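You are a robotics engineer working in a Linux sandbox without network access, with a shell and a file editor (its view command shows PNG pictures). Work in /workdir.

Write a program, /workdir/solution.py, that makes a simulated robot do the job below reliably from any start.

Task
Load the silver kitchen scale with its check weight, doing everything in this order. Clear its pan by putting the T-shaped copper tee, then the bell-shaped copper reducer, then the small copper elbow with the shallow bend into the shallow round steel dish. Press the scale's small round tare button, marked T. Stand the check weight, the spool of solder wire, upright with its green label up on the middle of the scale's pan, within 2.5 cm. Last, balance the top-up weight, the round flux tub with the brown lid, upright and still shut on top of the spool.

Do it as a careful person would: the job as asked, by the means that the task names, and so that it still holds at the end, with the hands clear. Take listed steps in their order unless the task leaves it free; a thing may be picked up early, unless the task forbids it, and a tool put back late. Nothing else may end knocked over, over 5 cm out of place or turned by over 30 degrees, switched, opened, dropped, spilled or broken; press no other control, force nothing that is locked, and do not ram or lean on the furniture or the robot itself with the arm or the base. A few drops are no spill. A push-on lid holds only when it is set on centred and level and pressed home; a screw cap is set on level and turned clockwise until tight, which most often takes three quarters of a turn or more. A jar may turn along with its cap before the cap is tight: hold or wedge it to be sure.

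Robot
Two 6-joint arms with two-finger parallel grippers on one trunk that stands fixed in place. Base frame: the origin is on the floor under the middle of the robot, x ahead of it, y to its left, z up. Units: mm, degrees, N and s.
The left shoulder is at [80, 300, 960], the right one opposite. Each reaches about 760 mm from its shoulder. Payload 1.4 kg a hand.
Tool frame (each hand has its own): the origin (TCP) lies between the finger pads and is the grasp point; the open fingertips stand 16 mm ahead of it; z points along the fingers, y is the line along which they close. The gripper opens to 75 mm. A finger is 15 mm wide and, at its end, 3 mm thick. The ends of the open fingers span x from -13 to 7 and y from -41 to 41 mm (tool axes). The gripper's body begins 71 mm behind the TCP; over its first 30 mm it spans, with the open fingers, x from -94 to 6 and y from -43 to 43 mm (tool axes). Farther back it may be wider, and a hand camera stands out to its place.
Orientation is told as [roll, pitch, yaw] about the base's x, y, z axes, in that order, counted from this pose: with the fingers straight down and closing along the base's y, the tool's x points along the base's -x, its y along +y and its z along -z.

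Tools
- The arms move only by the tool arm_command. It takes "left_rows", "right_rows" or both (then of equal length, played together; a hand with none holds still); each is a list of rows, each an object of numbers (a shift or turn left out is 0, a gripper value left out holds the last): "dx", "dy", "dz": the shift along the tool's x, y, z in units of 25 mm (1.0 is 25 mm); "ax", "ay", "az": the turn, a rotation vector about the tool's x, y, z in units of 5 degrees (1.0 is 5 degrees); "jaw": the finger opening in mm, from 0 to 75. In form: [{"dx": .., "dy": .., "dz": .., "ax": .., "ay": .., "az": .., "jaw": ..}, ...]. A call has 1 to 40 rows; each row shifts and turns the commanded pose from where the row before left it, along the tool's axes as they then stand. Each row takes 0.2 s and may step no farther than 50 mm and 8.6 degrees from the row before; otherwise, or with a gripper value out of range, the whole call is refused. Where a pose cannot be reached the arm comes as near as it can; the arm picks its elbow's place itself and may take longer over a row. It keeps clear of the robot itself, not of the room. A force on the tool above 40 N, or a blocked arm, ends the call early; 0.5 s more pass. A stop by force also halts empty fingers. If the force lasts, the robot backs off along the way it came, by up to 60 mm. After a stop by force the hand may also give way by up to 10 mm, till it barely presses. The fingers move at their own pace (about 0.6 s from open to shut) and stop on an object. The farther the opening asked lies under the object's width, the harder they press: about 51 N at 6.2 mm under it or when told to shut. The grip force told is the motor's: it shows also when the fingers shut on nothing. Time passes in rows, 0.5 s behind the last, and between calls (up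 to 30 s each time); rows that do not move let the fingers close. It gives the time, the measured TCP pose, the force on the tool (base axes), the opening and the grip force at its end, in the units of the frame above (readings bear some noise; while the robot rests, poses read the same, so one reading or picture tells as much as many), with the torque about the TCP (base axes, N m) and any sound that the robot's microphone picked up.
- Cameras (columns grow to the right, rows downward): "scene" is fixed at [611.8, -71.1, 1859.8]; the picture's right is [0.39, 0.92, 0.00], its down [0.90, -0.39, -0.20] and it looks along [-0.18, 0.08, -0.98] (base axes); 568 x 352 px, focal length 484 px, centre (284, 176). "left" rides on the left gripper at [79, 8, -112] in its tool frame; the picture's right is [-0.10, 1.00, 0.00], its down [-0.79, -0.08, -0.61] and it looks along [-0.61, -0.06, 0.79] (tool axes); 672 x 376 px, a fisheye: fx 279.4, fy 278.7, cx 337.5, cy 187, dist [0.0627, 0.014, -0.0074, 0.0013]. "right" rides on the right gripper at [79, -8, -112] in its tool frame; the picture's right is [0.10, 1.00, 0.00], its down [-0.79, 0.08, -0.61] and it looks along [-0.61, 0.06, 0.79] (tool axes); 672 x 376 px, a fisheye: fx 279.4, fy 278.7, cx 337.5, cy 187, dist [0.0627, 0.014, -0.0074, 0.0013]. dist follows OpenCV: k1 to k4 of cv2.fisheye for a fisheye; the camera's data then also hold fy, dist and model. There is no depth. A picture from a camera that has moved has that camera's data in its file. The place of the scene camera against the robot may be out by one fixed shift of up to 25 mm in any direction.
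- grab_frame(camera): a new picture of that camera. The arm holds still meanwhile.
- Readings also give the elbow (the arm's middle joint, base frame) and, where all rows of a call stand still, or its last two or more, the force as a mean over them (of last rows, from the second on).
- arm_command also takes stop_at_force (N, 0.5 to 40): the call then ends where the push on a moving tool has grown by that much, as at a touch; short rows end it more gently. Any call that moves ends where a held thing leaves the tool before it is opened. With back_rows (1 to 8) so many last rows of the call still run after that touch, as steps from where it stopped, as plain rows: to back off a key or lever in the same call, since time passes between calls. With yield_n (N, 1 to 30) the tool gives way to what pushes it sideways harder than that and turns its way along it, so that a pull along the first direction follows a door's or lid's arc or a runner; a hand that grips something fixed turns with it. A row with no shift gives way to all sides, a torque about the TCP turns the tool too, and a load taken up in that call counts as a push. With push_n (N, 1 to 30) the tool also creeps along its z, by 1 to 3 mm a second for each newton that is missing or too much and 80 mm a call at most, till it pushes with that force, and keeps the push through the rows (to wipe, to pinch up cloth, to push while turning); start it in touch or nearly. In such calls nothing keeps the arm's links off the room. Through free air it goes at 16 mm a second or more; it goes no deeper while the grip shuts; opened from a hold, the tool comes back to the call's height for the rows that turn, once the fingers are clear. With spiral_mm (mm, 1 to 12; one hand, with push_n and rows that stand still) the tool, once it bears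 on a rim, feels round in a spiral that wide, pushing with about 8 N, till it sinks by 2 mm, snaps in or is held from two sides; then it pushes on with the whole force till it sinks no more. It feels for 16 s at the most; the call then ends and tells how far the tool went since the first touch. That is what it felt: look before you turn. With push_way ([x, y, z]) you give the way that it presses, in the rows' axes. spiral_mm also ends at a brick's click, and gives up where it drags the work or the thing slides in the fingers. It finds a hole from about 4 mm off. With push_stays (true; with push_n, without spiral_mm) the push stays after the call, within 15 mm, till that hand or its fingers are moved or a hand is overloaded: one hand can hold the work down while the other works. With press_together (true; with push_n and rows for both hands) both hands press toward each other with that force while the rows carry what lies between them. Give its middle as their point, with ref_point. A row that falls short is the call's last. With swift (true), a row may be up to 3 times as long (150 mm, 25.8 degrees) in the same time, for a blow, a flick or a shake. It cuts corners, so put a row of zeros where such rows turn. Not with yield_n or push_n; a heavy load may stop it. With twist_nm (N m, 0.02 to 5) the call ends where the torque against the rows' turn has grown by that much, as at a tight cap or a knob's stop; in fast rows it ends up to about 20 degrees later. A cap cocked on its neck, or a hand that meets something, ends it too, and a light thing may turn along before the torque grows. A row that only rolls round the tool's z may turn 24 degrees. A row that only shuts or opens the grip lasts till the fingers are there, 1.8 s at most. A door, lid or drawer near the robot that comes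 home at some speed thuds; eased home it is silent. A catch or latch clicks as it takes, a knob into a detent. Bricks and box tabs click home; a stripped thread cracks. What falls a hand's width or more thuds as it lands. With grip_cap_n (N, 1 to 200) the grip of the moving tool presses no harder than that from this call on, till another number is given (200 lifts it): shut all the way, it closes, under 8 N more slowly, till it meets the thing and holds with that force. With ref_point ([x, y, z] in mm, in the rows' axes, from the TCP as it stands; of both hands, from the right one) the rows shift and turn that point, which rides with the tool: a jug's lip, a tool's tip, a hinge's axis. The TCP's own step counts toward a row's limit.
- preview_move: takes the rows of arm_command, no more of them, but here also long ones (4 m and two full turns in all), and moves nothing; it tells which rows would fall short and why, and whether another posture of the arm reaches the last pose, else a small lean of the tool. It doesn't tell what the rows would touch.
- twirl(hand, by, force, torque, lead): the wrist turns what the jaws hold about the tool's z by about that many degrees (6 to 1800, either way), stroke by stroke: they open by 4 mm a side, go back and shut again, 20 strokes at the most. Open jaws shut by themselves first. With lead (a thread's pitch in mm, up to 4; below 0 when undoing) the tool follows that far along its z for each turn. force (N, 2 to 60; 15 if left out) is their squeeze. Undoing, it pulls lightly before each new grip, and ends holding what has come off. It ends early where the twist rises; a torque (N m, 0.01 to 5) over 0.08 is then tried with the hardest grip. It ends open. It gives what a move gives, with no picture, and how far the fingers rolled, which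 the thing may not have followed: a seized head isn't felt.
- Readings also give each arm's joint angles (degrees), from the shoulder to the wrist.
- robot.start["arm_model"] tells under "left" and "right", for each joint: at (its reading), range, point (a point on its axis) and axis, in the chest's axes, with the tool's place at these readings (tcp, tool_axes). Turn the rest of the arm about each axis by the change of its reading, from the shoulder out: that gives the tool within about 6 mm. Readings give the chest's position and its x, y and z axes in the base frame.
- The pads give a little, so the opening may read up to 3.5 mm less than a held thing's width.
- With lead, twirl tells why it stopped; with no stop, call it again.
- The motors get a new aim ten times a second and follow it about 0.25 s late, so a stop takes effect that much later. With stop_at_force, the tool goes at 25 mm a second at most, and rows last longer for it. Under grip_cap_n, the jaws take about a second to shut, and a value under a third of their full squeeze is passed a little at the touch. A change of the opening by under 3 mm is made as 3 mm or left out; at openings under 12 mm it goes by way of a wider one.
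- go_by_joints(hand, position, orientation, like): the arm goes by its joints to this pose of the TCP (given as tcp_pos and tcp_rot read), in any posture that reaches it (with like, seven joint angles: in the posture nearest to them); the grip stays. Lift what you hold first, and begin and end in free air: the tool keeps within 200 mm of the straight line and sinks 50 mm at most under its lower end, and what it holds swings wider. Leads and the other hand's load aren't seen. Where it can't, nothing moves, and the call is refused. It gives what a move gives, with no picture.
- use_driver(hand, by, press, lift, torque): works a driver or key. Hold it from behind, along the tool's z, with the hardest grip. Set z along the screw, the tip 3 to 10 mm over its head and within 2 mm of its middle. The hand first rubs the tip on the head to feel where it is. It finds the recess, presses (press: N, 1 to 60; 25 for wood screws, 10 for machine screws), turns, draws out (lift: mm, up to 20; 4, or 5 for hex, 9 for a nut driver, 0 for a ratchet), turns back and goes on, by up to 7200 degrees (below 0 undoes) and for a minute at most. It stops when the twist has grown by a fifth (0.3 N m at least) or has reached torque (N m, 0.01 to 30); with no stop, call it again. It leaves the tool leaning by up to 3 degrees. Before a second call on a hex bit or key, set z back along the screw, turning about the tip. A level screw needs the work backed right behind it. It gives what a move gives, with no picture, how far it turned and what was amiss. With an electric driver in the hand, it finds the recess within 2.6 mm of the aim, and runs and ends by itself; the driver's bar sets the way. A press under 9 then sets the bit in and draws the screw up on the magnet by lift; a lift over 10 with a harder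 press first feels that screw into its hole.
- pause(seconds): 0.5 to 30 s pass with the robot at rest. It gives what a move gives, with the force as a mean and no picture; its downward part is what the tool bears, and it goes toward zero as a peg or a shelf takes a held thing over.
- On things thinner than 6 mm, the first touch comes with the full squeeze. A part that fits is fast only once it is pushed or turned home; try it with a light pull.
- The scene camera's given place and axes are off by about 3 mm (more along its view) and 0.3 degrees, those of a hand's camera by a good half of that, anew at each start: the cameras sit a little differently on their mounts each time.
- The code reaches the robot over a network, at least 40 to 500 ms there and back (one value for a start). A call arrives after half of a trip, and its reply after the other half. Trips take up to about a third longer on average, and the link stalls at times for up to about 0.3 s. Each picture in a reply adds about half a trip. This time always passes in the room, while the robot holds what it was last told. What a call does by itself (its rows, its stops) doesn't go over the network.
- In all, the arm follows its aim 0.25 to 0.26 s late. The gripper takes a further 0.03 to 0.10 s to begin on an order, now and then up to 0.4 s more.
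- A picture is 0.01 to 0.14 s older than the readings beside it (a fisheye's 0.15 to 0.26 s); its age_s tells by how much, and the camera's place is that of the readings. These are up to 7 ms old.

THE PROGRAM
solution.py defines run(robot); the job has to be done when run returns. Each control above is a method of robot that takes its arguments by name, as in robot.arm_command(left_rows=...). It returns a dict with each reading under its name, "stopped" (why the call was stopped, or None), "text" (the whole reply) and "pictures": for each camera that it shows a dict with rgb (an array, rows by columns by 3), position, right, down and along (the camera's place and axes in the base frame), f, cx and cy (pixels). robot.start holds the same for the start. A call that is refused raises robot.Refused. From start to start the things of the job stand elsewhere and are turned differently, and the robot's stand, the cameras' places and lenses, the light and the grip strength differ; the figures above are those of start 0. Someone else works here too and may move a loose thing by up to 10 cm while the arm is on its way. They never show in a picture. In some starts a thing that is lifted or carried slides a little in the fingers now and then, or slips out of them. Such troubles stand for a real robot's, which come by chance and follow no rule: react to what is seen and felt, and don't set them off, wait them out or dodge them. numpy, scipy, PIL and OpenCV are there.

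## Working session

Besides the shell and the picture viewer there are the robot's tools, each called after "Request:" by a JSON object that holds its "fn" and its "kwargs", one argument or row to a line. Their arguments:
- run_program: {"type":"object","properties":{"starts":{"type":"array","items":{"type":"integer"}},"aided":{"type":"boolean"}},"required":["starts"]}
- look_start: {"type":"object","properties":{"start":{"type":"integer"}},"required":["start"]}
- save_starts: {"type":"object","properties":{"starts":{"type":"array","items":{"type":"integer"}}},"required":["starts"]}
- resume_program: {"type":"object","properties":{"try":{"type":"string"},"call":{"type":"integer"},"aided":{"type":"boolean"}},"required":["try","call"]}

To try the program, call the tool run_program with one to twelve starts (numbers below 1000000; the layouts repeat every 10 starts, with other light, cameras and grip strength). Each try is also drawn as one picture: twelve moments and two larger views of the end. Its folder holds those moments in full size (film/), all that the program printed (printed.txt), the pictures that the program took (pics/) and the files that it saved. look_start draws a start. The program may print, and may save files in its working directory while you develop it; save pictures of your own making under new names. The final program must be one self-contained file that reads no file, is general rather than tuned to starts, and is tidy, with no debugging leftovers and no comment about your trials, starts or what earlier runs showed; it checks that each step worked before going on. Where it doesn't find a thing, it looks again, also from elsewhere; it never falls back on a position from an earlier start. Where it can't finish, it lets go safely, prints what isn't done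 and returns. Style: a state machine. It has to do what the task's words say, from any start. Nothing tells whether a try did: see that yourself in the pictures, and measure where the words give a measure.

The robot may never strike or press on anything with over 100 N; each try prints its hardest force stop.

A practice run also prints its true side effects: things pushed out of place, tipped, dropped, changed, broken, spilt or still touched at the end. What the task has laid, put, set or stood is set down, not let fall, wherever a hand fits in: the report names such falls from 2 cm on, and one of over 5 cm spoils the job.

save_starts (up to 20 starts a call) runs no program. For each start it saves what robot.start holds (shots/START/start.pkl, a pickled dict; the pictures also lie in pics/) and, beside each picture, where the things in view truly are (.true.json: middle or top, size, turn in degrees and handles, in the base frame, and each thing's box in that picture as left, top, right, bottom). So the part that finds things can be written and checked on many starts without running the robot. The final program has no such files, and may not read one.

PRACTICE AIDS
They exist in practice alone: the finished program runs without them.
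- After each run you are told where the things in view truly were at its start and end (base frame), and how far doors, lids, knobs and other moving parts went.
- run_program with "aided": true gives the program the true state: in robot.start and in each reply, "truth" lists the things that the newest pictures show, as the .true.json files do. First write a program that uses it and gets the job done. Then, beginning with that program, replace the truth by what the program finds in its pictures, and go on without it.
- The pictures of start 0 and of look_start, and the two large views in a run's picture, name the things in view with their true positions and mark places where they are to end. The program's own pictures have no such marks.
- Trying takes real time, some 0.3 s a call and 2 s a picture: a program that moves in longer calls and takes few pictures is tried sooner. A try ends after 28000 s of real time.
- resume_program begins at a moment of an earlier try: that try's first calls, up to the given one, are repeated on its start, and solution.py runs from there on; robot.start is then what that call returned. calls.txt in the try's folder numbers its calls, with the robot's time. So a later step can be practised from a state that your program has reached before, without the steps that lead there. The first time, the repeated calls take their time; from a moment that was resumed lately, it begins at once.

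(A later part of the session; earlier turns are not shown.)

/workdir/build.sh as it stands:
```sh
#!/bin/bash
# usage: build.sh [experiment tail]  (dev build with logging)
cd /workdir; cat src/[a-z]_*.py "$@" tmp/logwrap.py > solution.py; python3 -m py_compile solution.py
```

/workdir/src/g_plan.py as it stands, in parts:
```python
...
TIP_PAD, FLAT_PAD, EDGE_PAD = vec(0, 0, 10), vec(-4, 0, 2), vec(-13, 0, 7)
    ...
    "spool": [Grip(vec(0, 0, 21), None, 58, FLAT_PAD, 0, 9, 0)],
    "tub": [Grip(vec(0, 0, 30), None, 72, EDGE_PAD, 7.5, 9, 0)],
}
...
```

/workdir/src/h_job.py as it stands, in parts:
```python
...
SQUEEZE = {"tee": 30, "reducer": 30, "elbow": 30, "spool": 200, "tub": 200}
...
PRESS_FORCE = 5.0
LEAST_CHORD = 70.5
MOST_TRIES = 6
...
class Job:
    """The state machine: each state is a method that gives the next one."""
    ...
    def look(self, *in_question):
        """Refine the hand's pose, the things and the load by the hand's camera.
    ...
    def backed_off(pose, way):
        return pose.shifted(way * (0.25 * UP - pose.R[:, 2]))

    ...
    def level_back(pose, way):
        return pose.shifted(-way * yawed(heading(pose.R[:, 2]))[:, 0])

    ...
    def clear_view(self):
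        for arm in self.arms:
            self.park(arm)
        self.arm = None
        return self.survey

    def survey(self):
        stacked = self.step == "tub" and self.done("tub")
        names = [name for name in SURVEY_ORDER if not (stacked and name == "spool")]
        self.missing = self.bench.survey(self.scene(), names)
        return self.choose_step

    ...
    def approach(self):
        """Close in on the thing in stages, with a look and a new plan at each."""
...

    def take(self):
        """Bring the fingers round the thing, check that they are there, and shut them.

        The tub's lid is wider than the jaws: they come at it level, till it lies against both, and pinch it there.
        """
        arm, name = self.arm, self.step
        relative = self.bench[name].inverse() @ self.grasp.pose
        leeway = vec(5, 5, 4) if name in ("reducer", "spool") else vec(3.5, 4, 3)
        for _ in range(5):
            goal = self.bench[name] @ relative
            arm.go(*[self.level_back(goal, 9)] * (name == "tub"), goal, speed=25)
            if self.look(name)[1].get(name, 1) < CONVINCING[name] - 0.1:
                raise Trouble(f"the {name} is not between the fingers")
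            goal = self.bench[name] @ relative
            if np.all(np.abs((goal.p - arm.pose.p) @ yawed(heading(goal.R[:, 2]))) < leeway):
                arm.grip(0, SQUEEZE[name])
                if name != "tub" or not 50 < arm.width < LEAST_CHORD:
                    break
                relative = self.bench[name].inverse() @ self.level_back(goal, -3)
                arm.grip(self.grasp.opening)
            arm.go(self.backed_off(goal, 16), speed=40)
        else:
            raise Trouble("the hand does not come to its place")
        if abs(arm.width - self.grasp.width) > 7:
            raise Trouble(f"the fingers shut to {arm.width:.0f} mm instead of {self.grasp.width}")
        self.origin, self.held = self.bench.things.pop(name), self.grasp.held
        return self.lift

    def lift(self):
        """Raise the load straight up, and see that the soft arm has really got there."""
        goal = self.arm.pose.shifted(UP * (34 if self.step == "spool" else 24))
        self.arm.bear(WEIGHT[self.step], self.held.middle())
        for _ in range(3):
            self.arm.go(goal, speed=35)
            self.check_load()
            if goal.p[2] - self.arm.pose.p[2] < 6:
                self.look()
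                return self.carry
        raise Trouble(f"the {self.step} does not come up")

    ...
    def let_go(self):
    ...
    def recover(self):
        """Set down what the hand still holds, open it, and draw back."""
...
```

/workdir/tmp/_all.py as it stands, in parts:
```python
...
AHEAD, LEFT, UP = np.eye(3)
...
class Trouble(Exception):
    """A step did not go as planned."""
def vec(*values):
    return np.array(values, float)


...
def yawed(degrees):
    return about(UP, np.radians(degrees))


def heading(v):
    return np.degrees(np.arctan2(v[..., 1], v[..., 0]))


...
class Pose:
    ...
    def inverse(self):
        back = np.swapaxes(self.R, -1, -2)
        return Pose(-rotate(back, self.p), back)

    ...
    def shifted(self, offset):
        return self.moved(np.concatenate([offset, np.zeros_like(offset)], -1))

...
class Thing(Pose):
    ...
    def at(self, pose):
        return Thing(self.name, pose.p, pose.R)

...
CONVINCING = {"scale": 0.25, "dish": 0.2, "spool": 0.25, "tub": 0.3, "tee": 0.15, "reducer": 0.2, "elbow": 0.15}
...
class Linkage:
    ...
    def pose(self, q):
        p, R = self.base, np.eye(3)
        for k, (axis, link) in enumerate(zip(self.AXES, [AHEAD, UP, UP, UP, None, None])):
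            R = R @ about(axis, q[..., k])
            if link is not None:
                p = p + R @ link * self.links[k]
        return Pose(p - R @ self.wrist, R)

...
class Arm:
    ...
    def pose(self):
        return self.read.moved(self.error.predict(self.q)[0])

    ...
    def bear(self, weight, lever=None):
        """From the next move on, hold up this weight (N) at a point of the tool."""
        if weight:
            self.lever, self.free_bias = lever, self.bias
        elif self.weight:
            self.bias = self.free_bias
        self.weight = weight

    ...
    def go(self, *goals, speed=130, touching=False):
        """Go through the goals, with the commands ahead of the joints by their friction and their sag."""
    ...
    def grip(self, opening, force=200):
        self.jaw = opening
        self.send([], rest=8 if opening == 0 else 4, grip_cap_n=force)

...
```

```bash
cd /workdir; cat src/d_hand.py src/e_scene.py; cat tmp/ex_tub.py tmp/logwrap.py tmp/v.py tmp/sag.py; ls runs tmp
```

```text
# Sections of a finger from tip to root: z, how far it reaches along -x, and its thickness.
FINGER = np.array([(16, 9, 3.5), (-14, 26, 9), (-57, 58, 27), (-72, 90, 27)], float)
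FINGER_EDGE = 7.0
FINGERTIP = vec(FINGER_EDGE, 0, FINGER[0, 0])
FULL_OPENING, TAKING_OPENING = 75.0, 74.2
HAND_CAMERA, CAMERA_FOOT = vec(82, 0, -116), vec(-10, 0, -135)


def fingers(opening, depths):
    """Points round both fingers at these depths, in the tool frame."""
    sections = [(z, *(np.interp(-z, -FINGER[:, 0], FINGER[:, k]) for k in (1, 2))) for z in depths]
    return np.array([[(x, side * (opening / 2 + y), z) for z, back, thick in sections
                      for x in np.linspace(-back, FINGER_EDGE, 3) for y in (0, thick)] for side in (-1, 1)])


def hand_body():
    return np.column_stack(grid(np.linspace(-94, 6, 4), np.linspace(-43, 43, 4), (-67, -110, -150)))


def hand_balls(opening, held=None):
    """The hand, its camera and what it holds as balls (x, y, z, radius) in the tool frame."""
    groups = [(fingers(opening, [16, 11, 5, -2, -10, -20, -32, -45, -60]).reshape(-1, 3), 0), (hand_body(), 6),
              (np.linspace(HAND_CAMERA, CAMERA_FOOT, 6), 10), (HAND_CAMERA[None], 23)]
    if held:
        groups.append((held.skin(), 0))
    return np.vstack([np.column_stack([points, np.full(len(points), radius)]) for points, radius in groups])


def blind_spots(camera, hand, opening):
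    """Mark where the gripper and the lens's dark border fill a hand camera's picture."""
    pieces = [finger for k in range(3) for finger in fingers(opening - 1, FINGER[k:k + 2, 0])]
    for piece in pieces + [hand_body()]:
        paint(camera, camera.blind, hand.world(((piece[:, None] + piece) / 2).reshape(-1, 3)), 1)
    rows, columns = np.indices(camera.blind.shape)
    camera.blind[np.hypot(columns - camera.centre[0], rows - camera.centre[1]) > 1.16 * camera.f[0]] = 1


def coarse_aim(camera, things, span):
    """Turns of the camera, up to span degrees, that bring the outlines nearest to edges of their kind."""
    outline = Outline(camera, things)
    sure = outline.kind != ANY
    if sure.sum() < 10:
        return [np.eye(3)]
    step = max(span / 9, 0.4)
    kinds = outline.kind[sure]
    slopes = []
    for weights in EDGE_CUES[:ANY]:
        cue = cv2.GaussianBlur((camera.cues @ weights).astype(np.float32), (0, 0), 1.0)
        slope = -np.dstack(np.gradient(cue)[::-1]) * 2.5
        slope *= np.linalg.norm(slope, axis=2, keepdims=True) / (1 + np.sum(slope * slope, axis=2, keepdims=True))
        slope[camera.blind > 0] = 0
        slopes.append(cv2.GaussianBlur(slope, (0, 0), 2.0 * step))
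    angles = np.arange(-span, span + 1e-6, step)
    turns = Rotation.from_rotvec([(a, b, c) for a in angles for b in angles for c in angles[1::2]], degrees=True)
    sight = (outline.points[sure] - camera.p) @ camera.R
    score = np.zeros(len(turns))
    for kind in set(kinds):
        own = np.flatnonzero(kinds == kind)
        share = np.ceil(len(own) / 60)
        own = own[::int(share)]
        uv = camera.lens(sight[own] @ turns.as_matrix())
        score += np.sqrt(share) * np.einsum("tnk,nk->t", camera.colours(uv, slopes[kind]), outline.normal[sure][own])
    best, vectors = [], turns.as_rotvec(degrees=True)
    for _ in range(3):
        k = int(np.argmax(score))
        best.append(turns[k].as_matrix())
        score[np.linalg.norm((vectors - vectors[k]) * vec(1, 1, 0.5), axis=1) < 2.5 * step] = -np.inf
    return best


GRID = 2.0


class TopView:
    """The edges in a picture as seen from straight above, within a zone of the bench."""

    def __init__(self, camera, middle, half):
        self.camera, self.fields = camera, {}
        steps = [np.arange(-h, h + 1, GRID) for h in half]
        self.spots = np.dstack(np.meshgrid(*steps, indexing="ij")) + middle[:2]

    def field(self, kind, level):
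        """Strength and direction of edges; those of no fixed sign have their angle doubled."""
        key = kind, round(level / 4)
        if key not in self.fields:
            uv = self.camera.project(np.dstack([self.spots, np.full(self.spots.shape[:2], level)]))
            gx, gy = np.gradient(self.camera.colours(uv) @ EDGE_CUES[kind] * -2.0)
            slope = gx + 1j * gy
            field = slope * (slope if kind == ANY else np.abs(slope)) / (1 + np.abs(slope) ** 2)
            field[self.camera.colours(uv, self.camera.blind) > 0] = 0
            field[np.any((uv < 0) | (uv > vec(*self.camera.blind.shape[::-1]) - 1), axis=2)] = 0
            self.fields[key] = cv2.GaussianBlur(np.dstack([field.real, field.imag]).astype(np.float32), (0, 0), 0.8)
        return self.fields[key]

    def match(self, thing):
        """How well the thing's outline fits with the thing shifted to each spot."""
        outline = Outline(self.camera, [thing])
        score = np.zeros(self.spots.shape[:2], np.float32)
        for kind in set(outline.kind):
            own = outline.kind == kind
            level = outline.points[own, 2].mean()
            spots = self.camera.on_level(outline.uv[own], level)
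            ahead = self.camera.on_level(outline.uv[own] + outline.normal[own], level) - spots
            way = np.exp(1j * np.arctan2(ahead[:, 1], ahead[:, 0]) * (2 if kind == ANY else 1))
            cells = np.round((spots - thing.p)[:, :2] / GRID).astype(int)
            radius = np.abs(cells).max()
            kernel = np.zeros((2 * radius + 1,) * 2, complex)
            np.add.at(kernel, tuple((cells + radius).T), way)
            for channel, weights in zip(cv2.split(self.field(kind, level)), (kernel.real, kernel.imag)):
                score += cv2.filter2D(channel, -1, weights.astype(np.float32), borderType=cv2.BORDER_CONSTANT)
        return score / max(len(outline.kind), 1)

    def candidates(self, models, count):
        """The best few placings of the given, differently turned, models of a thing."""
        scores = np.array([self.match(model) for model in models])
        found = []
        for _ in range(count):
            k, row, column = np.unravel_index(np.argmax(scores), scores.shape)
            found.append(Thing(models[k].name, np.r_[self.spots[row, column], models[k].p[2]], models[k].R))
            alike = [np.linalg.norm(turn_vector(model.R @ models[k].R.T)) < 0.7 for model in models]
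            scores[alike, max(row - 5, 0):row + 6, max(column - 5, 0):column + 6] = -1
        return found


LIKELY_LEVELS, WORK_ZONE = (855, 890, 925), (vec(560, 0, 0), (290, 420))
CONVINCING = {"scale": 0.25, "dish": 0.2, "spool": 0.25, "tub": 0.3, "tee": 0.15, "reducer": 0.2, "elbow": 0.15}


def right_hue(camera, thing):
    """Whether what should be brown or copper is so in the picture, rather than red or yellow."""
    kind, shapes = thing.parts[-1]
    area = np.zeros_like(camera.blind)
    for shape in shapes:
        paint(camera, area, thing.world(shape.corners), 1)
    red, green, blue = camera.rgb[area > camera.blind].astype(float).T
    return kind != WARM or (len(red) > 0 and 0.26 < np.median((green - blue) / np.maximum(red - blue, 1)) < 0.7)


def wire_yaw(camera, spool):
    """The yaw of the spool at which its loose end of wire lies on a thin line in the picture."""
    yaws = np.arange(0, 360, 1.5)
    poses = Pose(np.tile(spool.p, (len(yaws), 1)), yawed(yaws))
    line = np.linspace(WIRE_END.a, WIRE_END.b, 24)[4:-1]
    left, on, right = (camera.colours(camera.project(poses.world(line + side * LEFT)))[..., 2] for side in (-4.5, 0, 4.5))
    ridge = np.maximum(np.minimum(on - left, on - right), np.minimum(left - on, right - on))
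    return yaws[np.argmax(np.clip(ridge, -0.03, 0.08).mean(axis=1))]


class Bench:
    """Where the things of the job are believed to be."""

    def __init__(self):
        self.things = {}

    def __getitem__(self, name):
        return self.things[name]

    def but(self, *names):
        return [thing for name, thing in self.things.items() if name not in names]

    def put(self, thing):
        """Note a thing's pose; what lies in the dish goes along with it."""
        if thing.name == "dish" and "dish" in self.things:
            for other in self.but("dish"):
                if other.name in FITTINGS and self.in_dish(other.middle()):
                    other.p = other.p + thing.p - self["dish"].p
        self.things[thing.name] = thing

    def in_dish(self, point):
        return "dish" in self.things and apart(point, self["dish"].p) < DISH_FLOOR

    def on_pan(self, point):
        return np.all(np.abs(self["scale"].own(point)[:2]) < SHAPES["scale"][0][1][0].half)

    def level_under(self, point, name):
        """The height of what a thing would rest on there."""
        if name == "tub" and "spool" in self.things and apart(point, self["spool"].p) < SPOOL_RADIUS:
            return self["spool"].p[2] + SPOOL_HEIGHT
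        if name in FITTINGS and self.in_dish(point):
            return self["dish"].p[2] + DISH_BASE
        return self["scale"].p[2] + SCALE_TOP * (name != "dish" and self.on_pan(point))

    def seek_scale(self, camera):
        """The best fit of the scale in a picture, and how well it fits."""
        known = self.things.get("scale")
        middle, half = (known.p, (130, 130)) if known else WORK_ZONE
        view, results = TopView(camera, middle, half), []
        for level in [known.p[2]] if known else LIKELY_LEVELS:
            models = [Thing("scale", np.r_[middle[:2], level], yawed(yaw)) for yaw in range(0, 360, 6)]
            for scale in view.candidates(models, 2):
                fit(camera, [scale], (10, 0 if known else 25, 0, 6), widths=(3, 2, 1.4, 1, 1, 0.8))
                match, share = Outline(camera, [scale]).agreement(camera, 1)
                results.append((match[0] * np.sqrt(share[0]), scale))
        return max(results, key=lambda result: result[0])

    def seek(self, camera, name, middle, half, others):
        """The best fit of a thing within a zone of a picture, beside the others, and how well it fits."""
        if name == "scale":
            return self.seek_scale(camera)
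        blind, results = camera.blind.copy(), []
        for shape, other in [(shape, other) for other in others if other.name not in ("scale", "dish")
                             for shape in other.shapes]:
            paint(camera, camera.blind, other.world(shape.corners), 1)
        view, level = TopView(camera, middle, half), self.level_under(middle, name)
        for axes, height, step in RESTS[name]:
            models = [Thing(name, np.r_[middle[:2], level + height], yawed(yaw) @ axes) for yaw in range(0, 360, step)]
            for thing in view.candidates(models, 3):
                centre = thing.middle()
                rise = self.level_under(centre, name) - level
                thing.p = thing.p + camera.on_level(camera.project(centre), centre[2] + rise) - centre
                fit(camera, [thing], (5, 0, 0, 10 * (step < 360)), widths=(3, 2, 1.4, 1, 0.8))
                match, share = Outline(camera, [thing] + others).agreement(camera, 1 + len(others))
                results.append((match[0] * np.sqrt(share[0]) * right_hue(camera, thing), thing))
        camera.blind = blind
        score, thing = max(results, key=lambda result: result[0])
        if name == "spool":
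            thing.R = yawed(wire_yaw(camera, thing))
        return score, thing

    def zone(self, name):
        """Where to search: round the last known place, else the pan for a fitting, else the whole bench."""
        if name in self.things:
            return self[name].middle(), (150, 150)
        return (self["scale"].p, (130, 130)) if name in FITTINGS else WORK_ZONE

    def survey(self, camera, names):
        """Find these things afresh in a picture; gives the names of those that it doesn't show."""
        missing = []
        for name in names:
            found = [thing for thing in self.things.values() if thing.name not in names[names.index(name):] + missing]
            score, thing = self.seek(camera, name, *self.zone(name), found)
            if score > CONVINCING[name]:
                self.put(thing)
            elif name == "scale":
                return list(names)
            else:
                missing.append(name)
        return missing


def tr(robot, name):
    robot.grab_frame(camera='left')
    return [t for t in robot.log[-1][2]['truth'] if t['name'] == name][0] if isinstance(robot.log[-1][2]['truth'], list) else None

def _exp(job):
    job.clear_view(); job.survey(); job.step = 'tub'
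    A = job.arm = job.arms[0]; job.find_hand()
    for back, v, cap, skew in TESTS:
        tub = job.bench['tub']; az = A.bearing(tub.p) + skew; fw = yawed(az)[:, 0]
        G = lambda: Pose(job.bench['tub'].p - fw * back + UP * v, tool_axes(az, 42))
        A.jaw = 75
        A.go(job.backed_off(G(), 60)); job.confirm('tub'); A.go(job.backed_off(G(), 24), speed=40); job.confirm('tub')
        ta = np.array(tr(job.robot, 'flux tub')['centre']); A.go(G(), speed=25); job.look('tub')
        t0 = np.array(tr(job.robot, 'flux tub')['centre']); rel = ((A.pose.p - job.bench['tub'].p) @ yawed(az)).round(1)
        out = []
        try:
            A.jaw = 0
            for k in range(1):
                A.send([], rest=4, grip_cap_n=cap); out.append((A.width, A.reply['left_grip_force']))
            if A.width > 50:
                here = A.pose; A.bear(2.8, vec(-15, 0, 20)); A.go(here.shifted(UP * 20), speed=30); out.append(('up', A.width, (A.pose.p - here.p).round().tolist(), tr(job.robot, 'flux tub')['tilt']))
                A.go(here, speed=20, touching=True); A.bear(0); A.go(here.shifted(-UP * 2), speed=8, touching=True)
        except Trouble as t: out.append(('left', A.width)); A.bear(0)
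        A.grip(75); out.append(('open', A.width, A.reply['left_grip_force']))
        if A.width < 74.4: A.grip(0, 200); out.append(('hard', A.width)); A.grip(75); out.append(('open', A.width, A.reply['left_grip_force']))
        t1 = np.array(tr(job.robot, 'flux tub')['centre'])
        A.go(A.pose.shifted(-fw * 3 - UP * 6), A.pose.shifted(-fw * 14 - UP * 4), job.backed_off(A.pose.shifted(-fw * 14), 30), speed=35)
        print(back, v, cap, skew, 'rel', rel, out, 'pushed', (t0 - ta)[:2], 'moved', (t1 - t0)[:2], 'off', np.array(tr(job.robot, 'flux tub')['centre']) - t1)
        job.confirm('tub')
TESTS = [(24, 25, 200, 0), (24, 25, 200, 8), (24, 25, 200, 16), (26, 25, 200, -8), (26, 25, 200, 4), (26, 25, 200, 12), (28, 25, 200, 8), (28, 25, 200, 0), (24, 20, 200, -4), (24, 30, 200, 4), (31, 25, 200, 8), (15, 28, 200, 4), (15, 28, 200, -4)]
Job.run = _exp


import pickle as _pickle, time as _time, traceback as _tb
np.set_printoptions(precision=1, suppress=True, linewidth=200)
_dbg = open('dbg.txt', 'w'); _looks = []; _clock = [0]; _job = [None]
def _d(*a): print(*a, file=_dbg, flush=True)
class _Rec:
    def __init__(s, robot):
        s._r = robot; s.start = robot.start; s.Refused = robot.Refused; s.log = [('start', {}, robot.start)]
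    def __getattr__(s, name):
        def f(**k):
            r = getattr(s._r, name)(**k); s.log.append((name, k, r)); _clock[0] = r.get('clock', _clock[0])
            extra = [l for l in r['text'].split('\n') if name == 'arm_command' and not l.startswith(('left', 'right', 'chest', 'clock', 'stops so'))]
            if extra: _d('    !', len(s.log) - 1, extra)
            return r
        return f
def _n(): return len(_job[0].robot.log) - 1
def _wrap(cls, name, after, before=None):
    f = getattr(cls, name)
    def g(s, *a, **k):
        if before: before(s, a, k)
        r = f(s, *a, **k); after(s, r, a, k); return r
    g.__name__ = name; setattr(cls, name, g)
def _look(s, r, a, k):
    cam, fitted = r; m, sh = Outline(cam, fitted).agreement(cam, len(fitted))
    _looks.append((_n(), s.side, cam.p, cam.R, [(t.name, t.p, t.R) for t in fitted], [(t.name, t.p, t.R) for t in a[0]], s.pose.p, s.pose.R))
    e = s.error.predict(s.q)[0]
    _d(f'    look {_n()} s{cam.score:.0f} err', e[:3], np.degrees(e[3:]), ' '.join(f'{t.name[:3]}{x*100:.0f}/{y*100:.0f}' + (f'd{np.linalg.norm(t.p-o.p):.0f}' if np.linalg.norm(t.p-o.p) > 1.5 else '') for t, o, x, y in zip(fitted, a[0], m, sh) if y > .05))
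_wrap(Arm, 'look', _look)
_wrap(Arm, 'go', lambda s, r, a, k: _d(f'    go {_n()} to', a[-1].p, 'miss', s.pose.p - a[-1].p, f'{np.degrees(np.linalg.norm(s.pose.twist_to(a[-1])[3:])):.1f} ln{np.degrees(np.arccos(-s.pose.R[2,2])):.0f} w{s.width} F', np.array(s.reply[s.side + '_ft_force'])))
_wrap(Arm, 'grip', lambda s, r, a, k: _d(f'    grip {_n()}', a, s.width, s.reply[s.side + '_grip_force']))
_wrap(Bench, 'seek', lambda s, r, a, k: _d(f'    seek {a[1]} {r[0]:.2f}', r[1].p, round(heading(r[1].R[:, 0])), round(r[1].R[2, 2])))
for _name, _f in list(vars(Job).items()):
    if _name in 'clear_view survey search approach take lift carry set_down let_go aim press recover report'.split():
        _wrap(Job, _name, lambda *a: None, lambda s, a, k, _name=_name: _d(_name, s.step, s.arm and s.arm.side, 'call', _n(), 't', _clock[0]))
def run(robot):
    rec = _Rec(robot); job = _job[0] = Job(rec)
    try: job.run()
    except BaseException: _d(_tb.format_exc()); raise
    finally:
        for n, k, r in rec.log:
            for p in r.get('pictures', {}).values(): p['rgb'] = cv2.imencode('.png', np.ascontiguousarray(p['rgb']))[1]
        _pickle.dump(rec.log, open('log.pkl', 'wb')); _pickle.dump(_looks, open('looks.pkl', 'wb'))
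# v.py RUN calls [cols] [raw]: overlay of looks
from dev import *
L,K=load(sys.argv[1]); ims=[]
for i in map(int,sys.argv[2].split(',')):
    c,th=looked(L,K,i)
    im=draw(c,th,1) if th and len(sys.argv)<5 else (c.rgb[::-1,::-1] if c.dist is not None else c.rgb).copy()
    cv2.putText(im,str(i),(5,20),0,0.6,(255,255,0),2); ims.append(im)
show(ims,int(sys.argv[3]) if len(sys.argv)>3 else 2)
import sys; sys.path.insert(0,'/workdir/tmp')
from dev import *
import pickle
np.set_printoptions(precision=2, suppress=True, linewidth=220)
run=sys.argv[1]; a,b=map(int,sys.argv[2:4])
L=pickle.load(open(f'/workdir/runs/{run}/log.pkl','rb'))
st=L[0][2]
class R: start=st
arms={s:Arm(R,s) for s in('left','right')}
for i,(n,k,r) in enumerate(L):
    if n=='go_by_joints': arms[k['hand']].command=arms[k['hand']].read
    if n!='arm_command': continue
    s='left' if 'left_rows' in k else 'right'; A=arms[s]
    for row in k[s+'_rows']:
        d=np.array([row.get(x,0) for x in('dx','dy','dz')])*25; w=np.radians(np.array([row.get(x,0) for x in('ax','ay','az')])*5)
        A.command=A.command.moved(np.r_[A.command.R@d,A.command.R@w])
    q0=A.q; A.take(r)
    if a<=i<=b:
        qc=A.linkage.joints(A.command); J=A.linkage.jacobian(A.q)
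        F=np.array(r[s+'_ft_force']); M=np.array(r[s+'_moment'])*1000
        print(i,len(k[s+'_rows']),s[0],'STOP' if r['stopped'] else '','w',A.width,'cmd-act',np.degrees(qc-A.q),'cart',(A.command.p-A.read.p).round(1),np.degrees(A.read.twist_to(A.command)[3:]).round(1),'F',F,'M',M/1000,'q',np.degrees(A.q).round(0))
    if r['stopped']: A.command=A.read
runs:
002_start0
003_start0
004_start1
004_start5
004_start6
004_start8
005_start2
006_start0
007_start0
008_start0
008_start5
008_start6
009_start0
010_start0
010_start3
011_start0
011_start3
012_start0
012_start3
013_start0
013_start4
014_start0
014_start3
014_start4
014_start5

tmp:
_all.py
crop.py
dev.py
ex_tub.py
fric.py
fric2.py
fric3.py
logwrap.py
m_a.png
m_b.png
m_c.png
mont.py
o1.py
pack_test.py
plan_test.py
reach.py
refit.py
s1.png
s2.png
sag.py
sheet.py
t1.py
t2.py
t3.py
t4.py
t5.py
t6.py
t7.py
t8.py
t9.py
tab.py
v.py
z.png
z1.py
z2.py
z3.py
z4.py
```

```bash
cd /workdir; python3 - <<'E'
import re
p='src/h_job.py'; s=open(p).read()
old=s[s.index('    def take(self):'):s.index('    def lift(self):')]
new='''    def take(self):
        """Bring the fingers round the thing, check that they are there, and shut them.

        The tub's lid is wider than the jaws: they come at it level, nudge it till it lies against both, and pinch it there.
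        """
        arm, name = self.arm, self.step
        relative = self.bench[name].inverse() @ self.grasp.pose
        leeway = vec(5, 5, 4) if name in ("reducer", "spool") else vec(3.5, 4, 3)
        for _ in range(5):
            goal = self.bench[name] @ relative
            arm.go(*[self.level_back(goal, way) for way in ((9, -NUDGE) if name == "tub" else (0,))], speed=25)
            if self.look(name)[1].get(name, 1) < CONVINCING[name] - 0.1:
                raise Trouble(f"the {name} is not between the fingers")
            goal = self.bench[name] @ relative
            if np.all(np.abs((goal.p - arm.pose.p) @ yawed(heading(goal.R[:, 2]))) < leeway):
                break
            arm.go(self.backed_off(goal, 16), speed=40)
        else:
            raise Trouble("the hand does not come to its place")
        arm.grip(0, SQUEEZE[name])
        if abs(arm.width - self.grasp.width) > (3 if name == "tub" else 7):
            raise Trouble(f"the fingers shut to {arm.width:.0f} mm instead of {self.grasp.width}")
        self.origin, self.held = self.bench.things.pop(name), self.grasp.held
        return self.lift

'''
s=s.replace(old,new).replace('LEAST_CHORD = 70.5','NUDGE = 7.0')
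open(p,'w').write(s)
p='src/g_plan.py'; s=open(p).read()
s=s.replace('None, 72, EDGE_PAD, 7.5, 9, 0','None, 73, EDGE_PAD, 6, 9, 0')
open(p,'w').write(s)
E
cat > tmp/ex_tub.py <<'E'


def tr(robot, name):
    robot.grab_frame(camera='left')
    return [t for t in robot.log[-1][2]['truth'] if t['name'] == name][0] if isinstance(robot.log[-1][2]['truth'], list) else None

def _exp(job):
    global NUDGE, TAKING_OPENING
    job.clear_view(); job.survey(); job.step = 'tub'
    home = job.bench['tub'].at(job.bench['tub'])
    C = lambda: np.array(tr(job.robot, 'flux tub')['centre'])
    for TAKING_OPENING, NUDGE in TESTS:
        out = []
        try:
            job.approach(); A = job.arm; c0 = C(); n0 = len(job.robot.log)
            try: job.take()
            finally: out.append(('w', A.width, 'calls', len(job.robot.log) - n0, 'pushed', (C() - c0).round(1).tolist()))
            rel = ((A.pose.p - job.origin.p) @ yawed(heading(A.pose.R[:, 2]))).round(1); out.append(('rel', rel.tolist()))
            job.lift(); out.append(('up', A.width, tr(job.robot, 'flux tub')['tilt']))
            goal = A.pose.shifted(home.p - (A.pose @ job.held).p)
            A.go(goal.shifted(UP * 14), speed=40); A.go(goal.shifted(UP * 10), goal.shifted(-UP * 2), speed=25, touching=True); A.bear(0)
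            A.go(A.pose.shifted(-UP * 3), speed=8, touching=True); c1 = C(); out.append(('down', A.width))
            job.let_go(); out.append(('off', (C() - c1).round(1).tolist()))
        except Trouble as t:
            out.append(str(t)[:40]); job.recover(); job.clear_view(); job.survey()
        print(TAKING_OPENING, NUDGE, out)
TESTS = [(75, 7), (74.2, 7), (75, 4), (74.2, 4), (75, 10), (74.2, 10)] * 2
Job.run = _exp
E
./build.sh tmp/ex_tub.py
```

```text
(no output)
```

Request:
{"fn": "run_program", "kwargs": {
  "starts": [0,4],
  "aided": true
}}

```text
start 0: the program ran to its end; ended at 98 s after 49 calls; force stops 0; side effects: none; picture: runs/015_start0/film.png
truly, at the start (base frame, mm): copper tee middle [608.0, 67.0, 919.0], turned 90.0 degrees; steel parts dish middle [646.0, 214.0, 911.0], turned 170.0 degrees; copper reducer coupling middle [619.0, -33.0, 942.0], turned -18.0 degrees; shallow copper elbow middle [545.0, 75.0, 917.0], turned 90.0 degrees; kitchen scale tare button middle [474.0, -35.0, 909.0], slid to -0.0 (shut 0.0, open 2.0); solder wire spool middle [556.0, -214.0, 911.0], turned 90.0 degrees; kitchen scale pan top [578.0, 20.0, 908.0], turned -90.0 degrees; flux tub middle [460.0, 210.0, 908.0], turned 90.0 degrees; flux tub lid middle [460.0, 210.0, 924.0], turned 90.0 degrees; eighth bend of the thin copper strip middle [420.0, 541.0, 890.0], turned to -0.0 degrees (shut 0.0, open 70.0); seventh bend of the thin copper strip middle [457.0, 542.0, 890.0], turned to -0.0 degrees (shut 0.0, open 70.0); sixth bend of the thin copper strip middle [493.0, 542.0, 890.0], turned to -0.0 degrees (shut 0.0, open 70.0); fifth bend of the thin copper strip middle [529.0, 543.0, 890.0], turned to -0.0 degrees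 (shut 0.0, open 70.0); thin copper strip middle [565.0, 543.0, 890.0], turned 90.0 degrees; kitchen scale middle [560.0, 20.0, 899.0], turned -90.0 degrees; fourth bend of the thin copper strip middle [601.0, 544.0, 890.0], turned to -0.0 degrees (shut 0.0, open 70.0)
truly, at the end (base frame, mm): copper tee middle [608.0, 67.0, 919.0], turned 90.0 degrees; steel parts dish middle [646.0, 214.0, 911.0], turned 170.0 degrees; copper reducer coupling middle [619.0, -33.0, 942.0], turned -18.0 degrees; shallow copper elbow middle [545.0, 75.0, 917.0], turned 90.0 degrees; kitchen scale tare button middle [474.0, -35.0, 909.0], slid to -0.0 (shut 0.0, open 2.0); solder wire spool middle [556.0, -214.0, 911.0], turned 90.0 degrees; kitchen scale pan top [578.0, 20.0, 908.0], turned -90.0 degrees; flux tub middle [427.0, 154.0, 908.0], turned 89.0 degrees; eighth bend of the thin copper strip middle [420.0, 541.0, 890.0], turned to -0.0 degrees (shut 0.0, open 70.0); seventh bend of the thin copper strip middle [457.0, 542.0, 890.0], turned to -0.0 degrees (shut 0.0, open 70.0); sixth bend of the thin copper strip middle [493.0, 542.0, 890.0], turned to -0.0 degrees (shut 0.0, open 70.0); fifth bend of the thin copper strip middle [529.0, 543.0, 890.0], turned to -0.0 degrees (shut 0.0, open 70.0); flux tub lid middle [427.0, 154.0, 924.0], turned 89.0 degrees; thin copper strip middle [565.0, 543.0, 890.0], turned 90.0 degrees; fourth bend of the thin copper strip middle [601.0, 544.0, 890.0], turned to -0.0 degrees (shut 0.0, open 70.0); third bend of the thin copper strip middle [637.0, 544.0, 890.0], turned to -0.0 degrees (shut 0.0, open 70.0)
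truly, parts that move: kitchen scale tare button slides from 0 (shut) to 2 (open) mm: -0 at the start, -0 to -0 on the way, -0 at the end; eighth bend of the thin copper strip turns from 0 (shut) to 70 (open) degrees: -0 at the start, -0 to -0 on the way, -0 at the end; seventh bend of the thin copper strip turns from 0 (shut) to 70 (open) degrees: -0 at the start, -0 to -0 on the way, -0 at the end; sixth bend of the thin copper strip turns from 0 (shut) to 70 (open) degrees: -0 at the start, -0 to -0 on the way, -0 at the end; fifth bend of the thin copper strip turns from 0 (shut) to 70 (open) degrees: -0 at the start, -0 to -0 on the way, -0 at the end; fourth bend of the thin copper strip turns from 0 (shut) to 70 (open) degrees: -0 at the start, -0 to -0 on the way, -0 at the end; third bend of the thin copper strip turns from 0 (shut) to 70 (open) degrees: -0 at the start, -0 to -0 on the way, -0 at the end
75 7 [('w', 73.9, 'calls', 3, 'pushed', [7.0, 5.0, 0.0]), ('rel', [-15.9, 1.9, 23.4]), ('up', 73.9, 0), ('down', 73.9), ('off', [-33.0, -41.0, 14.0])]
74.2 7 ['stopped in row 5 (right hand): the held ']
The tub has been moved.
75 4 ['no way to bring the tub to its place']
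74.2 4 ['no way to bring the tub to its place']
75 10 ['no way to bring the tub to its place']
74.2 10 ['no way to bring the tub to its place']
75 7 ['no way to bring the tub to its place']
74.2 7 ['no way to bring the tub to its place']
75 4 ['no way to bring the tub to its place']
74.2 4 ['no way to bring the tub to its place']
75 10 ['no way to bring the tub to its place']
74.2 10 ['no way to bring the tub to its place']

start 4: the program ran to its end; ended at 408 s after 235 calls; force stops 0; side effects: none; picture: runs/015_start4/film.png
truly, at the start (base frame, mm): copper tee middle [558.0, 67.0, 919.0], turned 90.0 degrees; steel parts dish middle [562.0, 217.0, 911.0], turned -113.0 degrees; copper reducer coupling middle [500.0, -4.0, 942.0], turned 32.0 degrees; shallow copper elbow middle [495.0, 75.0, 917.0], turned 90.0 degrees; kitchen scale tare button middle [424.0, -35.0, 909.0], slid to -0.0 (shut 0.0, open 2.0); solder wire spool middle [467.0, -161.0, 911.0], turned 90.0 degrees; kitchen scale pan top [528.0, 20.0, 908.0], turned -90.0 degrees; flux tub middle [410.0, 210.0, 908.0], turned 90.0 degrees; flux tub lid middle [410.0, 210.0, 924.0], turned 90.0 degrees; eighth bend of the thin copper strip middle [370.0, 541.0, 890.0], turned to -0.0 degrees (shut 0.0, open 70.0); seventh bend of the thin copper strip middle [407.0, 542.0, 890.0], turned to -0.0 degrees (shut 0.0, open 70.0); sixth bend of the thin copper strip middle [443.0, 542.0, 890.0], turned to -0.0 degrees (shut 0.0, open 70.0); fifth bend of the thin copper strip middle [479.0, 543.0, 890.0], turned to -0.0 degrees (shut 0.0, open 70.0); thin copper strip middle [515.0, 543.0, 890.0], turned 90.0 degrees; kitchen scale middle [510.0, 20.0, 899.0], turned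 -90.0 degrees; fourth bend of the thin copper strip middle [551.0, 544.0, 890.0], turned to -0.0 degrees (shut 0.0, open 70.0)
truly, at the end (base frame, mm): copper tee middle [558.0, 67.0, 919.0], turned 90.0 degrees; steel parts dish middle [562.0, 217.0, 911.0], turned -113.0 degrees; copper reducer coupling middle [500.0, -4.0, 942.0], turned 32.0 degrees; shallow copper elbow middle [495.0, 75.0, 917.0], turned 90.0 degrees; kitchen scale tare button middle [424.0, -35.0, 909.0], slid to -0.0 (shut 0.0, open 2.0); solder wire spool middle [467.0, -161.0, 911.0], turned 90.0 degrees; kitchen scale pan top [528.0, 20.0, 908.0], turned -90.0 degrees; flux tub middle [447.0, 223.0, 908.0], turned 37.0 degrees; eighth bend of the thin copper strip middle [370.0, 541.0, 890.0], turned to -0.0 degrees (shut 0.0, open 70.0); seventh bend of the thin copper strip middle [407.0, 542.0, 890.0], turned to -0.0 degrees (shut 0.0, open 70.0); sixth bend of the thin copper strip middle [443.0, 542.0, 890.0], turned to -0.0 degrees (shut 0.0, open 70.0); fifth bend of the thin copper strip middle [479.0, 543.0, 890.0], turned to -0.0 degrees (shut 0.0, open 70.0); flux tub lid middle [447.0, 223.0, 924.0], turned 37.0 degrees; thin copper strip middle [515.0, 543.0, 890.0], turned 90.0 degrees; fourth bend of the thin copper strip middle [551.0, 544.0, 890.0], turned to -0.0 degrees (shut 0.0, open 70.0); third bend of the thin copper strip middle [587.0, 544.0, 890.0], turned to -0.0 degrees (shut 0.0, open 70.0)
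truly, parts that move: kitchen scale tare button slides from 0 (shut) to 2 (open) mm: -0 at the start, -0 to -0 on the way, -0 at the end; eighth bend of the thin copper strip turns from 0 (shut) to 70 (open) degrees: -0 at the start, -0 to -0 on the way, -0 at the end; seventh bend of the thin copper strip turns from 0 (shut) to 70 (open) degrees: -0 at the start, -0 to -0 on the way, -0 at the end; sixth bend of the thin copper strip turns from 0 (shut) to 70 (open) degrees: -0 at the start, -0 to -0 on the way, -0 at the end; fifth bend of the thin copper strip turns from 0 (shut) to 70 (open) degrees: -0 at the start, -0 to -0 on the way, -0 at the end; fourth bend of the thin copper strip turns from 0 (shut) to 70 (open) degrees: -0 at the start, -0 to -0 on the way, -0 at the end; third bend of the thin copper strip turns from 0 (shut) to 70 (open) degrees: -0 at the start, -0 to -0 on the way, -0 at the end
75 7 [('w', 75.0, 'calls', 15, 'pushed', [6.0, -6.0, 0.0]), 'the hand does not come to its place']
74.2 7 [('w', 72.2, 'calls', 9, 'pushed', [8.0, -4.0, 0.0]), ('rel', [-15.3, 0.5, 24.5]), ('up', 72.2, 1), ('down', 72.2), ('off', [0.0, 0.0, -1.0])]
75 4 [('w', 73.5, 'calls', 3, 'pushed', [3.0, -2.0, 0.0]), ('rel', [-19.3, -0.1, 21.1]), ('up', 73.5, 1), ('down', 73.5), ('off', [0.0, 0.0, 0.0])]
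74.2 4 [('w', 73.5, 'calls', 3, 'pushed', [4.0, -3.0, 0.0]), ('rel', [-17.7, -0.5, 22.2]), ('up', 73.5, 1), ('down', 73.5), ('off', [0.0, 0.0, 0.0])]
75 10 [('w', 75.0, 'calls', 15, 'pushed', [20.0, -13.0, 0.0]), 'the hand does not come to its place']
The tub has been moved.
74.2 10 ['no way to bring the tub to its place']
The tub has been moved.
75 7 ['no way to bring the tub to its place']
The tub has been moved.
74.2 7 ['no way to bring the tub to its place']
The tub has been moved.
75 4 ['no way to bring the tub to its place']
74.2 4 [('w', 72.5, 'calls', 3, 'pushed', [7.0, 6.0, 0.0]), ('rel', [-16.3, 3.4, 23.3]), ('up', 72.5, 1), ('down', 72.5), ('off', [0.0, 0.0, -1.0])]
75 10 [('w', 75.0, 'calls', 15, 'pushed', [15.0, 14.0, 0.0]), 'the hand does not come to its place']
74.2 10 [('w', 74.1, 'calls', 15, 'pushed', [18.0, -6.0, 0.0]), 'the hand does not come to its place']
```

```bash
cd /workdir; sed -n 1,60p runs/015_start0/dbg.txt | cut -c1-220; grep -n "grip " runs/015_start4/dbg.txt; cat runs/013_start*/printed.txt | cut -c1-330
```

```text
clear_view None None call 0 t 0
    go 1 to [ 276.4  425.  1050.2] miss [-1.  -0.5 -0.3] 0.2 ln15 w38.1 F [ 0.3 -0.2 -2. ]
    go 2 to [ 276.4 -425.  1050.2] miss [-2.1  0.4 -0.6] 0.2 ln15 w38.1 F [ 0.6 -0.2 -1.6]
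survey None None call 2 t 7.6
    seek scale 0.51 [562.8  29.  891.1] 0 1
    seek dish 0.72 [650.  222.8 891.1] 0 1
    seek spool 0.61 [ 592.6 -206.4  891.1] 0 1
    seek tub 0.80 [462.3 218.8 891.1] 0 1
    seek reducer 0.68 [622.4 -25.2 909.1] 0 1
    seek tee 0.54 [611.6  69.  921.1] -2 1
    seek elbow 0.68 [547.9  79.1 917.9] 0 1
approach tub None call 3 t 7.6
    go 4 to [ 377.9  -91.9 1036.1] miss [-0.5  1.2 -0.5] 0.3 ln20 w38.1 F [-4.1 -3.4 -2.9]
    look 5 s185 err [1.6 8.  3.5] [-1.6 -2.  -0.1] sca54/70 dis47/19 spo59/63 tub73/100 red64/9 tee43/53 elb47/49
    go 6 to [417.9 161.6 968.6] miss [-0.5 -0.1 -1.6] 0.3 ln55 w75.0 F [-4.1 -3.3 -0.1]
    look 7 s72 err [-2.8 11.3  0.9] [-0.8 -2.3 -1.5] sca46/26 dis55/27 tub41/100d2 tee37/41 elb43/64
    go 8 to [438.8 190.  934.8] miss [-0.3  0.4  0.9] 0.5 ln55 w75.0 F [-0.6  0.4  0.7]
    look 9 s85 err [-4.  13.2  0.8] [-0.9 -2.1 -1.3] sca72/20 dis81/26 tub31/88d2 tee43/27 elb55/64
    seek tub 0.38 [422.8 261.2 891.1] 0 1
    seek tub 0.63 [462.  218.9 891.1] 0 1
take tub right call 11 t 27.1
    go 12 to [456.8 210.5 915. ] miss [-0.6 -0.4 -0.7] 0.1 ln55 w75.0 F [-5.  -6.  -0.8]
    look 13 s62 err [-5.4 12.6  0.7] [-0.8 -1.6 -1.1] sca73/20 dis91/17 tub31/81d2 elb65/42
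    grip 14 (0, 200) 73.9 48.1
lift tub right call 15 t 33.2
    go 16 to [455.1 209.4 938.6] miss [1.  1.1 4.6] 0.5 ln55 w73.9 F [ 2.6  3.5 -2.4]
    look 17 s58 err [-5.6 13.   0.9] [-0.5 -1.8 -1.3] sca61/18 dis75/28 tee26/9 elb42/29 tub34/84d2
    go 19 to [448.7 204.5 928.7] miss [0.7 0.8 0.4] 0.4 ln56 w73.9 F [ 4.4  5.5 -0.8]
    go 20 to [448.7 204.5 912.7] miss [0.9 0.7 2.4] 0.4 ln56 w73.9 F [-0.2 -0.5  0.6]
    go 21 to [449.6 205.2 912. ] miss [0.1 0.2 2.2] 0.1 ln56 w73.9 F [ 0.4 -0.7  2.8]
let_go tub right call 22 t 41.3
    grip 23 (75.0,) 75.0 0.1
    go 24 to [422.6 169.9 946.8] miss [ -1.8  -3.6 -11. ] 2.1 ln53 w75.0 F [ 3.1  4.9 -1.3]
    look 25 s60 err [-5.  12.7  0.7] [-0.7 -2.  -1.4] sca45/32 dis82/22 tee26/44 elb57/65 tub0/100
approach tub right call 26 t 45.4
    ! 27 ['stopped in row 5 (right hand): the held thing left the tool; the commanded pose is now the measured one']
recover tub right call 28 t 48.9
    grip 29 (74.2,) 74.1 48.6
    go 30 to [392.7 129.8 988.1] miss [-0.2 -1.6 -4.9] 0.9 ln50 w74.1 F [ 3.2  4.4 -0.3]
clear_view tub right call 30 t 52.7
    go 31 to [ 276.4 -425.  1050.2] miss [ 1.7 -0.9  1.2] 0.6 ln16 w74.1 F [-1.   1.3 -3.3]
survey tub None call 31 t 60.2
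    seek scale 0.51 [562.7  29.  891.1] 0 1
    seek dish 0.73 [649.6 222.8 891.1] 0 1
    seek spool 0.60 [ 592.5 -206.6  891.1] 0 1
    seek tub 0.21 [570.5  85.3 909.1] 0 1
    seek reducer 0.68 [622.3 -25.1 909.1] 0 1
    seek tee 0.55 [611.7  69.  921.1] -2 1
    seek elbow 0.68 [547.9  79.2 917.9] 0 1
approach tub None call 32 t 60.2
    go 33 to [419.4 162.4 968.6] miss [-0.8 -1.6 -5.7] 1.1 ln54 w75.0 F [-4.1 -5.7 -3.3]
    look 34 s55 err [-4.3 11.9  1.2] [-0.9 -2.2 -1.6] sca43/26 dis60/30 tee37/43 elb45/65 tub2/100
    seek tub 0.48 [435.3 370.9 891.1] 0 1
    seek tub 0.46 [426.5 184.8 891.1] 0 1
    look 36 s88 err [-4.  11.9  0.5] [-1.1 -2.2 -1.6] sca48/29 dis58/30 tee37/42 elb45/65 tub56/91
recover tub right call 36 t 70.1
    grip 37 (75,) 75.0 0.0
    go 38 to [399.8 135.6 997.1] miss [ 3.9  1.5 10.5] 1.8 ln56 w75.0 F [3.5 3.3 0.4]
clear_view tub right call 38 t 74.9
    go 39 to [ 276.4 -425.  1050.2] miss [ 0.6 -1.2  1.3] 0.7 ln16 w38.1 F [-1.7  0.8 -3. ]
36:    grip 27 (75,) 75.0 0.1
62:    grip 44 (0, 200) 72.2 59.1
70:    grip 53 (75.0,) 75.0 0.1
81:    grip 64 (0, 200) 73.5 54.0
89:    grip 73 (75.0,) 75.0 0.0
102:    grip 85 (0, 200) 73.5 56.7
110:    grip 94 (75.0,) 75.0 0.1
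135:    grip 119 (75,) 75.0 0.0
158:    grip 131 (74.2,) 74.1 0.0
179:    grip 141 (75,) 75.0 0.1
200:    grip 151 (74.2,) 74.1 0.1
221:    grip 161 (75,) 75.0 0.1
243:    grip 173 (0, 200) 72.5 58.7
251:    grip 182 (75.0,) 75.0 0.1
276:    grip 207 (75,) 75.0 0.1
310:    grip 232 (74.2,) 74.1 0.1
24 25 200 0 rel [-25.4  -0.5  23.5] [(0.0, 38.9), ('open', 74.7, 0.0)] pushed [0. 0.] moved [ 29. -11.] off [0. 0. 0.]
The tub has been moved.
24 25 200 8 rel [-23.1  -0.2  24.9] [(71.8, 50.8), ('up', 71.8, [2.0, -0.0, 26.0], 1), ('open', 75.0, 0.1)] pushed [ 1. -1.] moved [ 0. -1.] off [0. 0. 0.]
24 25 200 16 rel [-25.    0.5  22.6] [(72.0, 51.0), ('left', 0.0), ('open', 74.7, 0.1)] pushed [0. 0.] moved [27.  4.] off [0. 0. 0.]
The tub has been moved.
26 25 200 -8 rel [-26.6   0.9  25.3] [(0.0, 35.6), ('open', 74.7, 0.1)] pushed [0. 0.] moved [ 25. -10.] off [0. 0. 0.]
The tub has been moved.
26 25 200 4 rel [-27.3  -0.7  24.7] [(69.1, 50.4), ('up', 62.1, [-7.0, -0.0, 15.0], 12), ('left', 0.0), ('open', 75.0, 0.1)] pushed [ 0. -1.] moved [ 23. -12.] off [0. 0. 0.]
The tub has been moved.
26 25 200 12 rel [-25.6   0.7  27.5] [(72.0, 47.6), ('up', 62.7, [-6.0, -0.0, 18.0], 18), ('open', 75.0, 0.2)] pushed [ 1. -1.] moved [14. -5.] off [0. 0. 0.]
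The tub has been moved.
28 25 200 8 rel [-27.   -0.3  25.7] [(0.0, 39.2), ('open', 74.9, 0.0)] pushed [ 0. -1.] moved [27. -6.] off [0. 0. 0.]
The tub has been moved.
28 25 200 0 rel [-28.4   0.2  26.1] [(71.5, 51.3), ('up', 71.5, [1.0, -1.0, 22.0], 0), ('open', 75.0, 0.0)] pushed [0. 0.] moved [8. 0.] off [0. 0. 0.]
24 20 200 -4 rel [-23.7   1.   21.4] [(71.0, 51.0), ('up', 71.0, [-1.0, -1.0, 20.0], 11), ('open', 75.0, 0.0)] pushed [0. 0.] moved [ 0. -2.] off [0. 0. 0.]
24 30 200 4 rel [-23.8  -0.2  31.5] [(69.9, 50.8), ('up', 69.6, [-2.0, -1.0, 17.0], 11), ('open', 75.0, 0.1)] pushed [ 1. -1.] moved [ 4. -3.] off [0. 0. 0.]
31 25 200 8 rel [-30.6  -0.2  25.5] [(63.0, 50.2), ('up', 63.0, [-2.0, -1.0, 18.0], 11), ('open', 74.9, 0.1)] pushed [0. 0.] moved [ 3. -4.] off [0. 0. 0.]
15 28 200 4 rel [-15.5  -1.3  36.2] [(73.4, 50.5), ('up', 73.4, [-2.0, -1.0, 19.0], 12), ('open', 75.0, 0.1)] pushed [ 3. -2.] moved [ 2. -2.] off [-2.  1.  0.]
15 28 200 -4 rel [-16.   -0.3  36. ] [(73.4, 50.7), ('up', 73.4, [-2.0, -0.0, 17.0], 12), ('open', 75.0, 0.3)] pushed [ 3. -1.] moved [ 3. -4.] off [-41.  13.   8.]
The tub has been moved.
The tub has been moved.
Traceback (most recent call last):
  File "solution.py", line 1499, in run
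    try: job.run()
         ~~~~~~~^^
  File "solution.py", line 1459, in _exp
    job.confirm('tub')
    ~~~~~~~~~~~^^^^^^^
  File "solution.py", line 1192, in confirm
    raise Trouble(f"lost sight of the {name}")
<run_path>.Trouble: lost sight of the tub
24 25 200 0 rel [-24.7  -0.9  25.1] [(0.0, 41.2), ('open', 75.0, 0.0)] pushed [0. 0.] moved [37. -9.] off [0. 0. 0.]
The tub has been moved.
24 25 200 8 rel [-23.5  -0.1  24.7] [(71.6, 59.4), ('up', 71.6, [3.0, -0.0, 27.0], 1), ('open', 75.0, 0.0)] pushed [ 1. -1.] moved [1. 0.] off [0. 0. 0.]
24 25 200 16 rel [-24.4   1.2  22.4] [(71.3, 58.9), ('up', 71.3, [2.0, -1.0, 25.0], 1), ('open', 75.0, 0.2)] pushed [0. 0.] moved [0. 0.] off [0. 0. 0.]
26 25 200 -8 rel [-26.6   1.9  24.5] [(70.1, 58.9), ('up', 70.1, [3.0, -0.0, 25.0], 1), ('open', 75.0, 0.0)] pushed [0. 0.] moved [10. -2.] off [0. 0. 0.]
26 25 200 4 rel [-28.   -1.5  24.3] [(64.8, 52.4), ('up', 64.2, [-4.0, 0.0, 19.0], 11), ('open', 75.0, 0.1)] pushed [0. 0.] moved [ 3. -4.] off [0. 0. 0.]
26 25 200 12 rel [-25.1  -0.5  25.3] [(68.2, 59.2), ('up', 68.2, [-2.0, 0.0, 21.0], 11), ('open', 75.0, 0.1)] pushed [0. 0.] moved [ 2. -1.] off [0. 0. 0.]
28 25 200 8 rel [-27.2   1.4  25.5] [(68.5, 58.6), ('up', 67.0, [-2.0, 1.0, 21.0], 5), ('open', 75.0, 0.1)] pushed [0. 0.] moved [2. 0.] off [0. 0. 0.]
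28 25 200 0 rel [-30.    0.6  24.5] [(0.0, 45.1), ('open', 74.7, 0.0)] pushed [0. 0.] moved [17. -9.] off [0. 0. 0.]
The tub has been moved.
24 20 200 -4 rel [-24.6  -0.3  19.3] [(69.8, 59.1), ('up', 69.8, [-2.0, -1.0, 22.0], 11), ('open', 75.0, 0.1)] pushed [ 1. -1.] moved [-2. -3.] off [0. 0. 0.]
24 30 200 4 rel [-25.3  -0.4  28. ] [(69.4, 59.0), ('up', 69.4, [-1.0, -0.0, 23.0], 11), ('open', 75.0, 0.0)] pushed [ 1. -1.] moved [ 0. -3.] off [0. 0. 0.]
31 25 200 8 rel [-30.2  -0.8  24.7] [(0.0, 42.6), ('open', 75.0, 0.1)] pushed [0. 0.] moved [ 20. -10.] off [0. 0. 0.]
The tub has been moved.
15 28 200 4 rel [-15.6   0.2  28.2] [(72.8, 58.7), ('up', 72.8, [-3.0, -1.0, 19.0], 11), ('open', 75.0, 0.1)] pushed [ 1. -1.] moved [ 1. -3.] off [0. 0. 0.]
15 28 200 -4 rel [-16.7  -0.   29.3] [(72.8, 58.1), ('up', 72.8, [-3.0, 1.0, 17.0], 11), ('open', 75.0, 0.1)] pushed [ 2. -1.] moved [ 1. -2.] off [0. 0. 0.]
```

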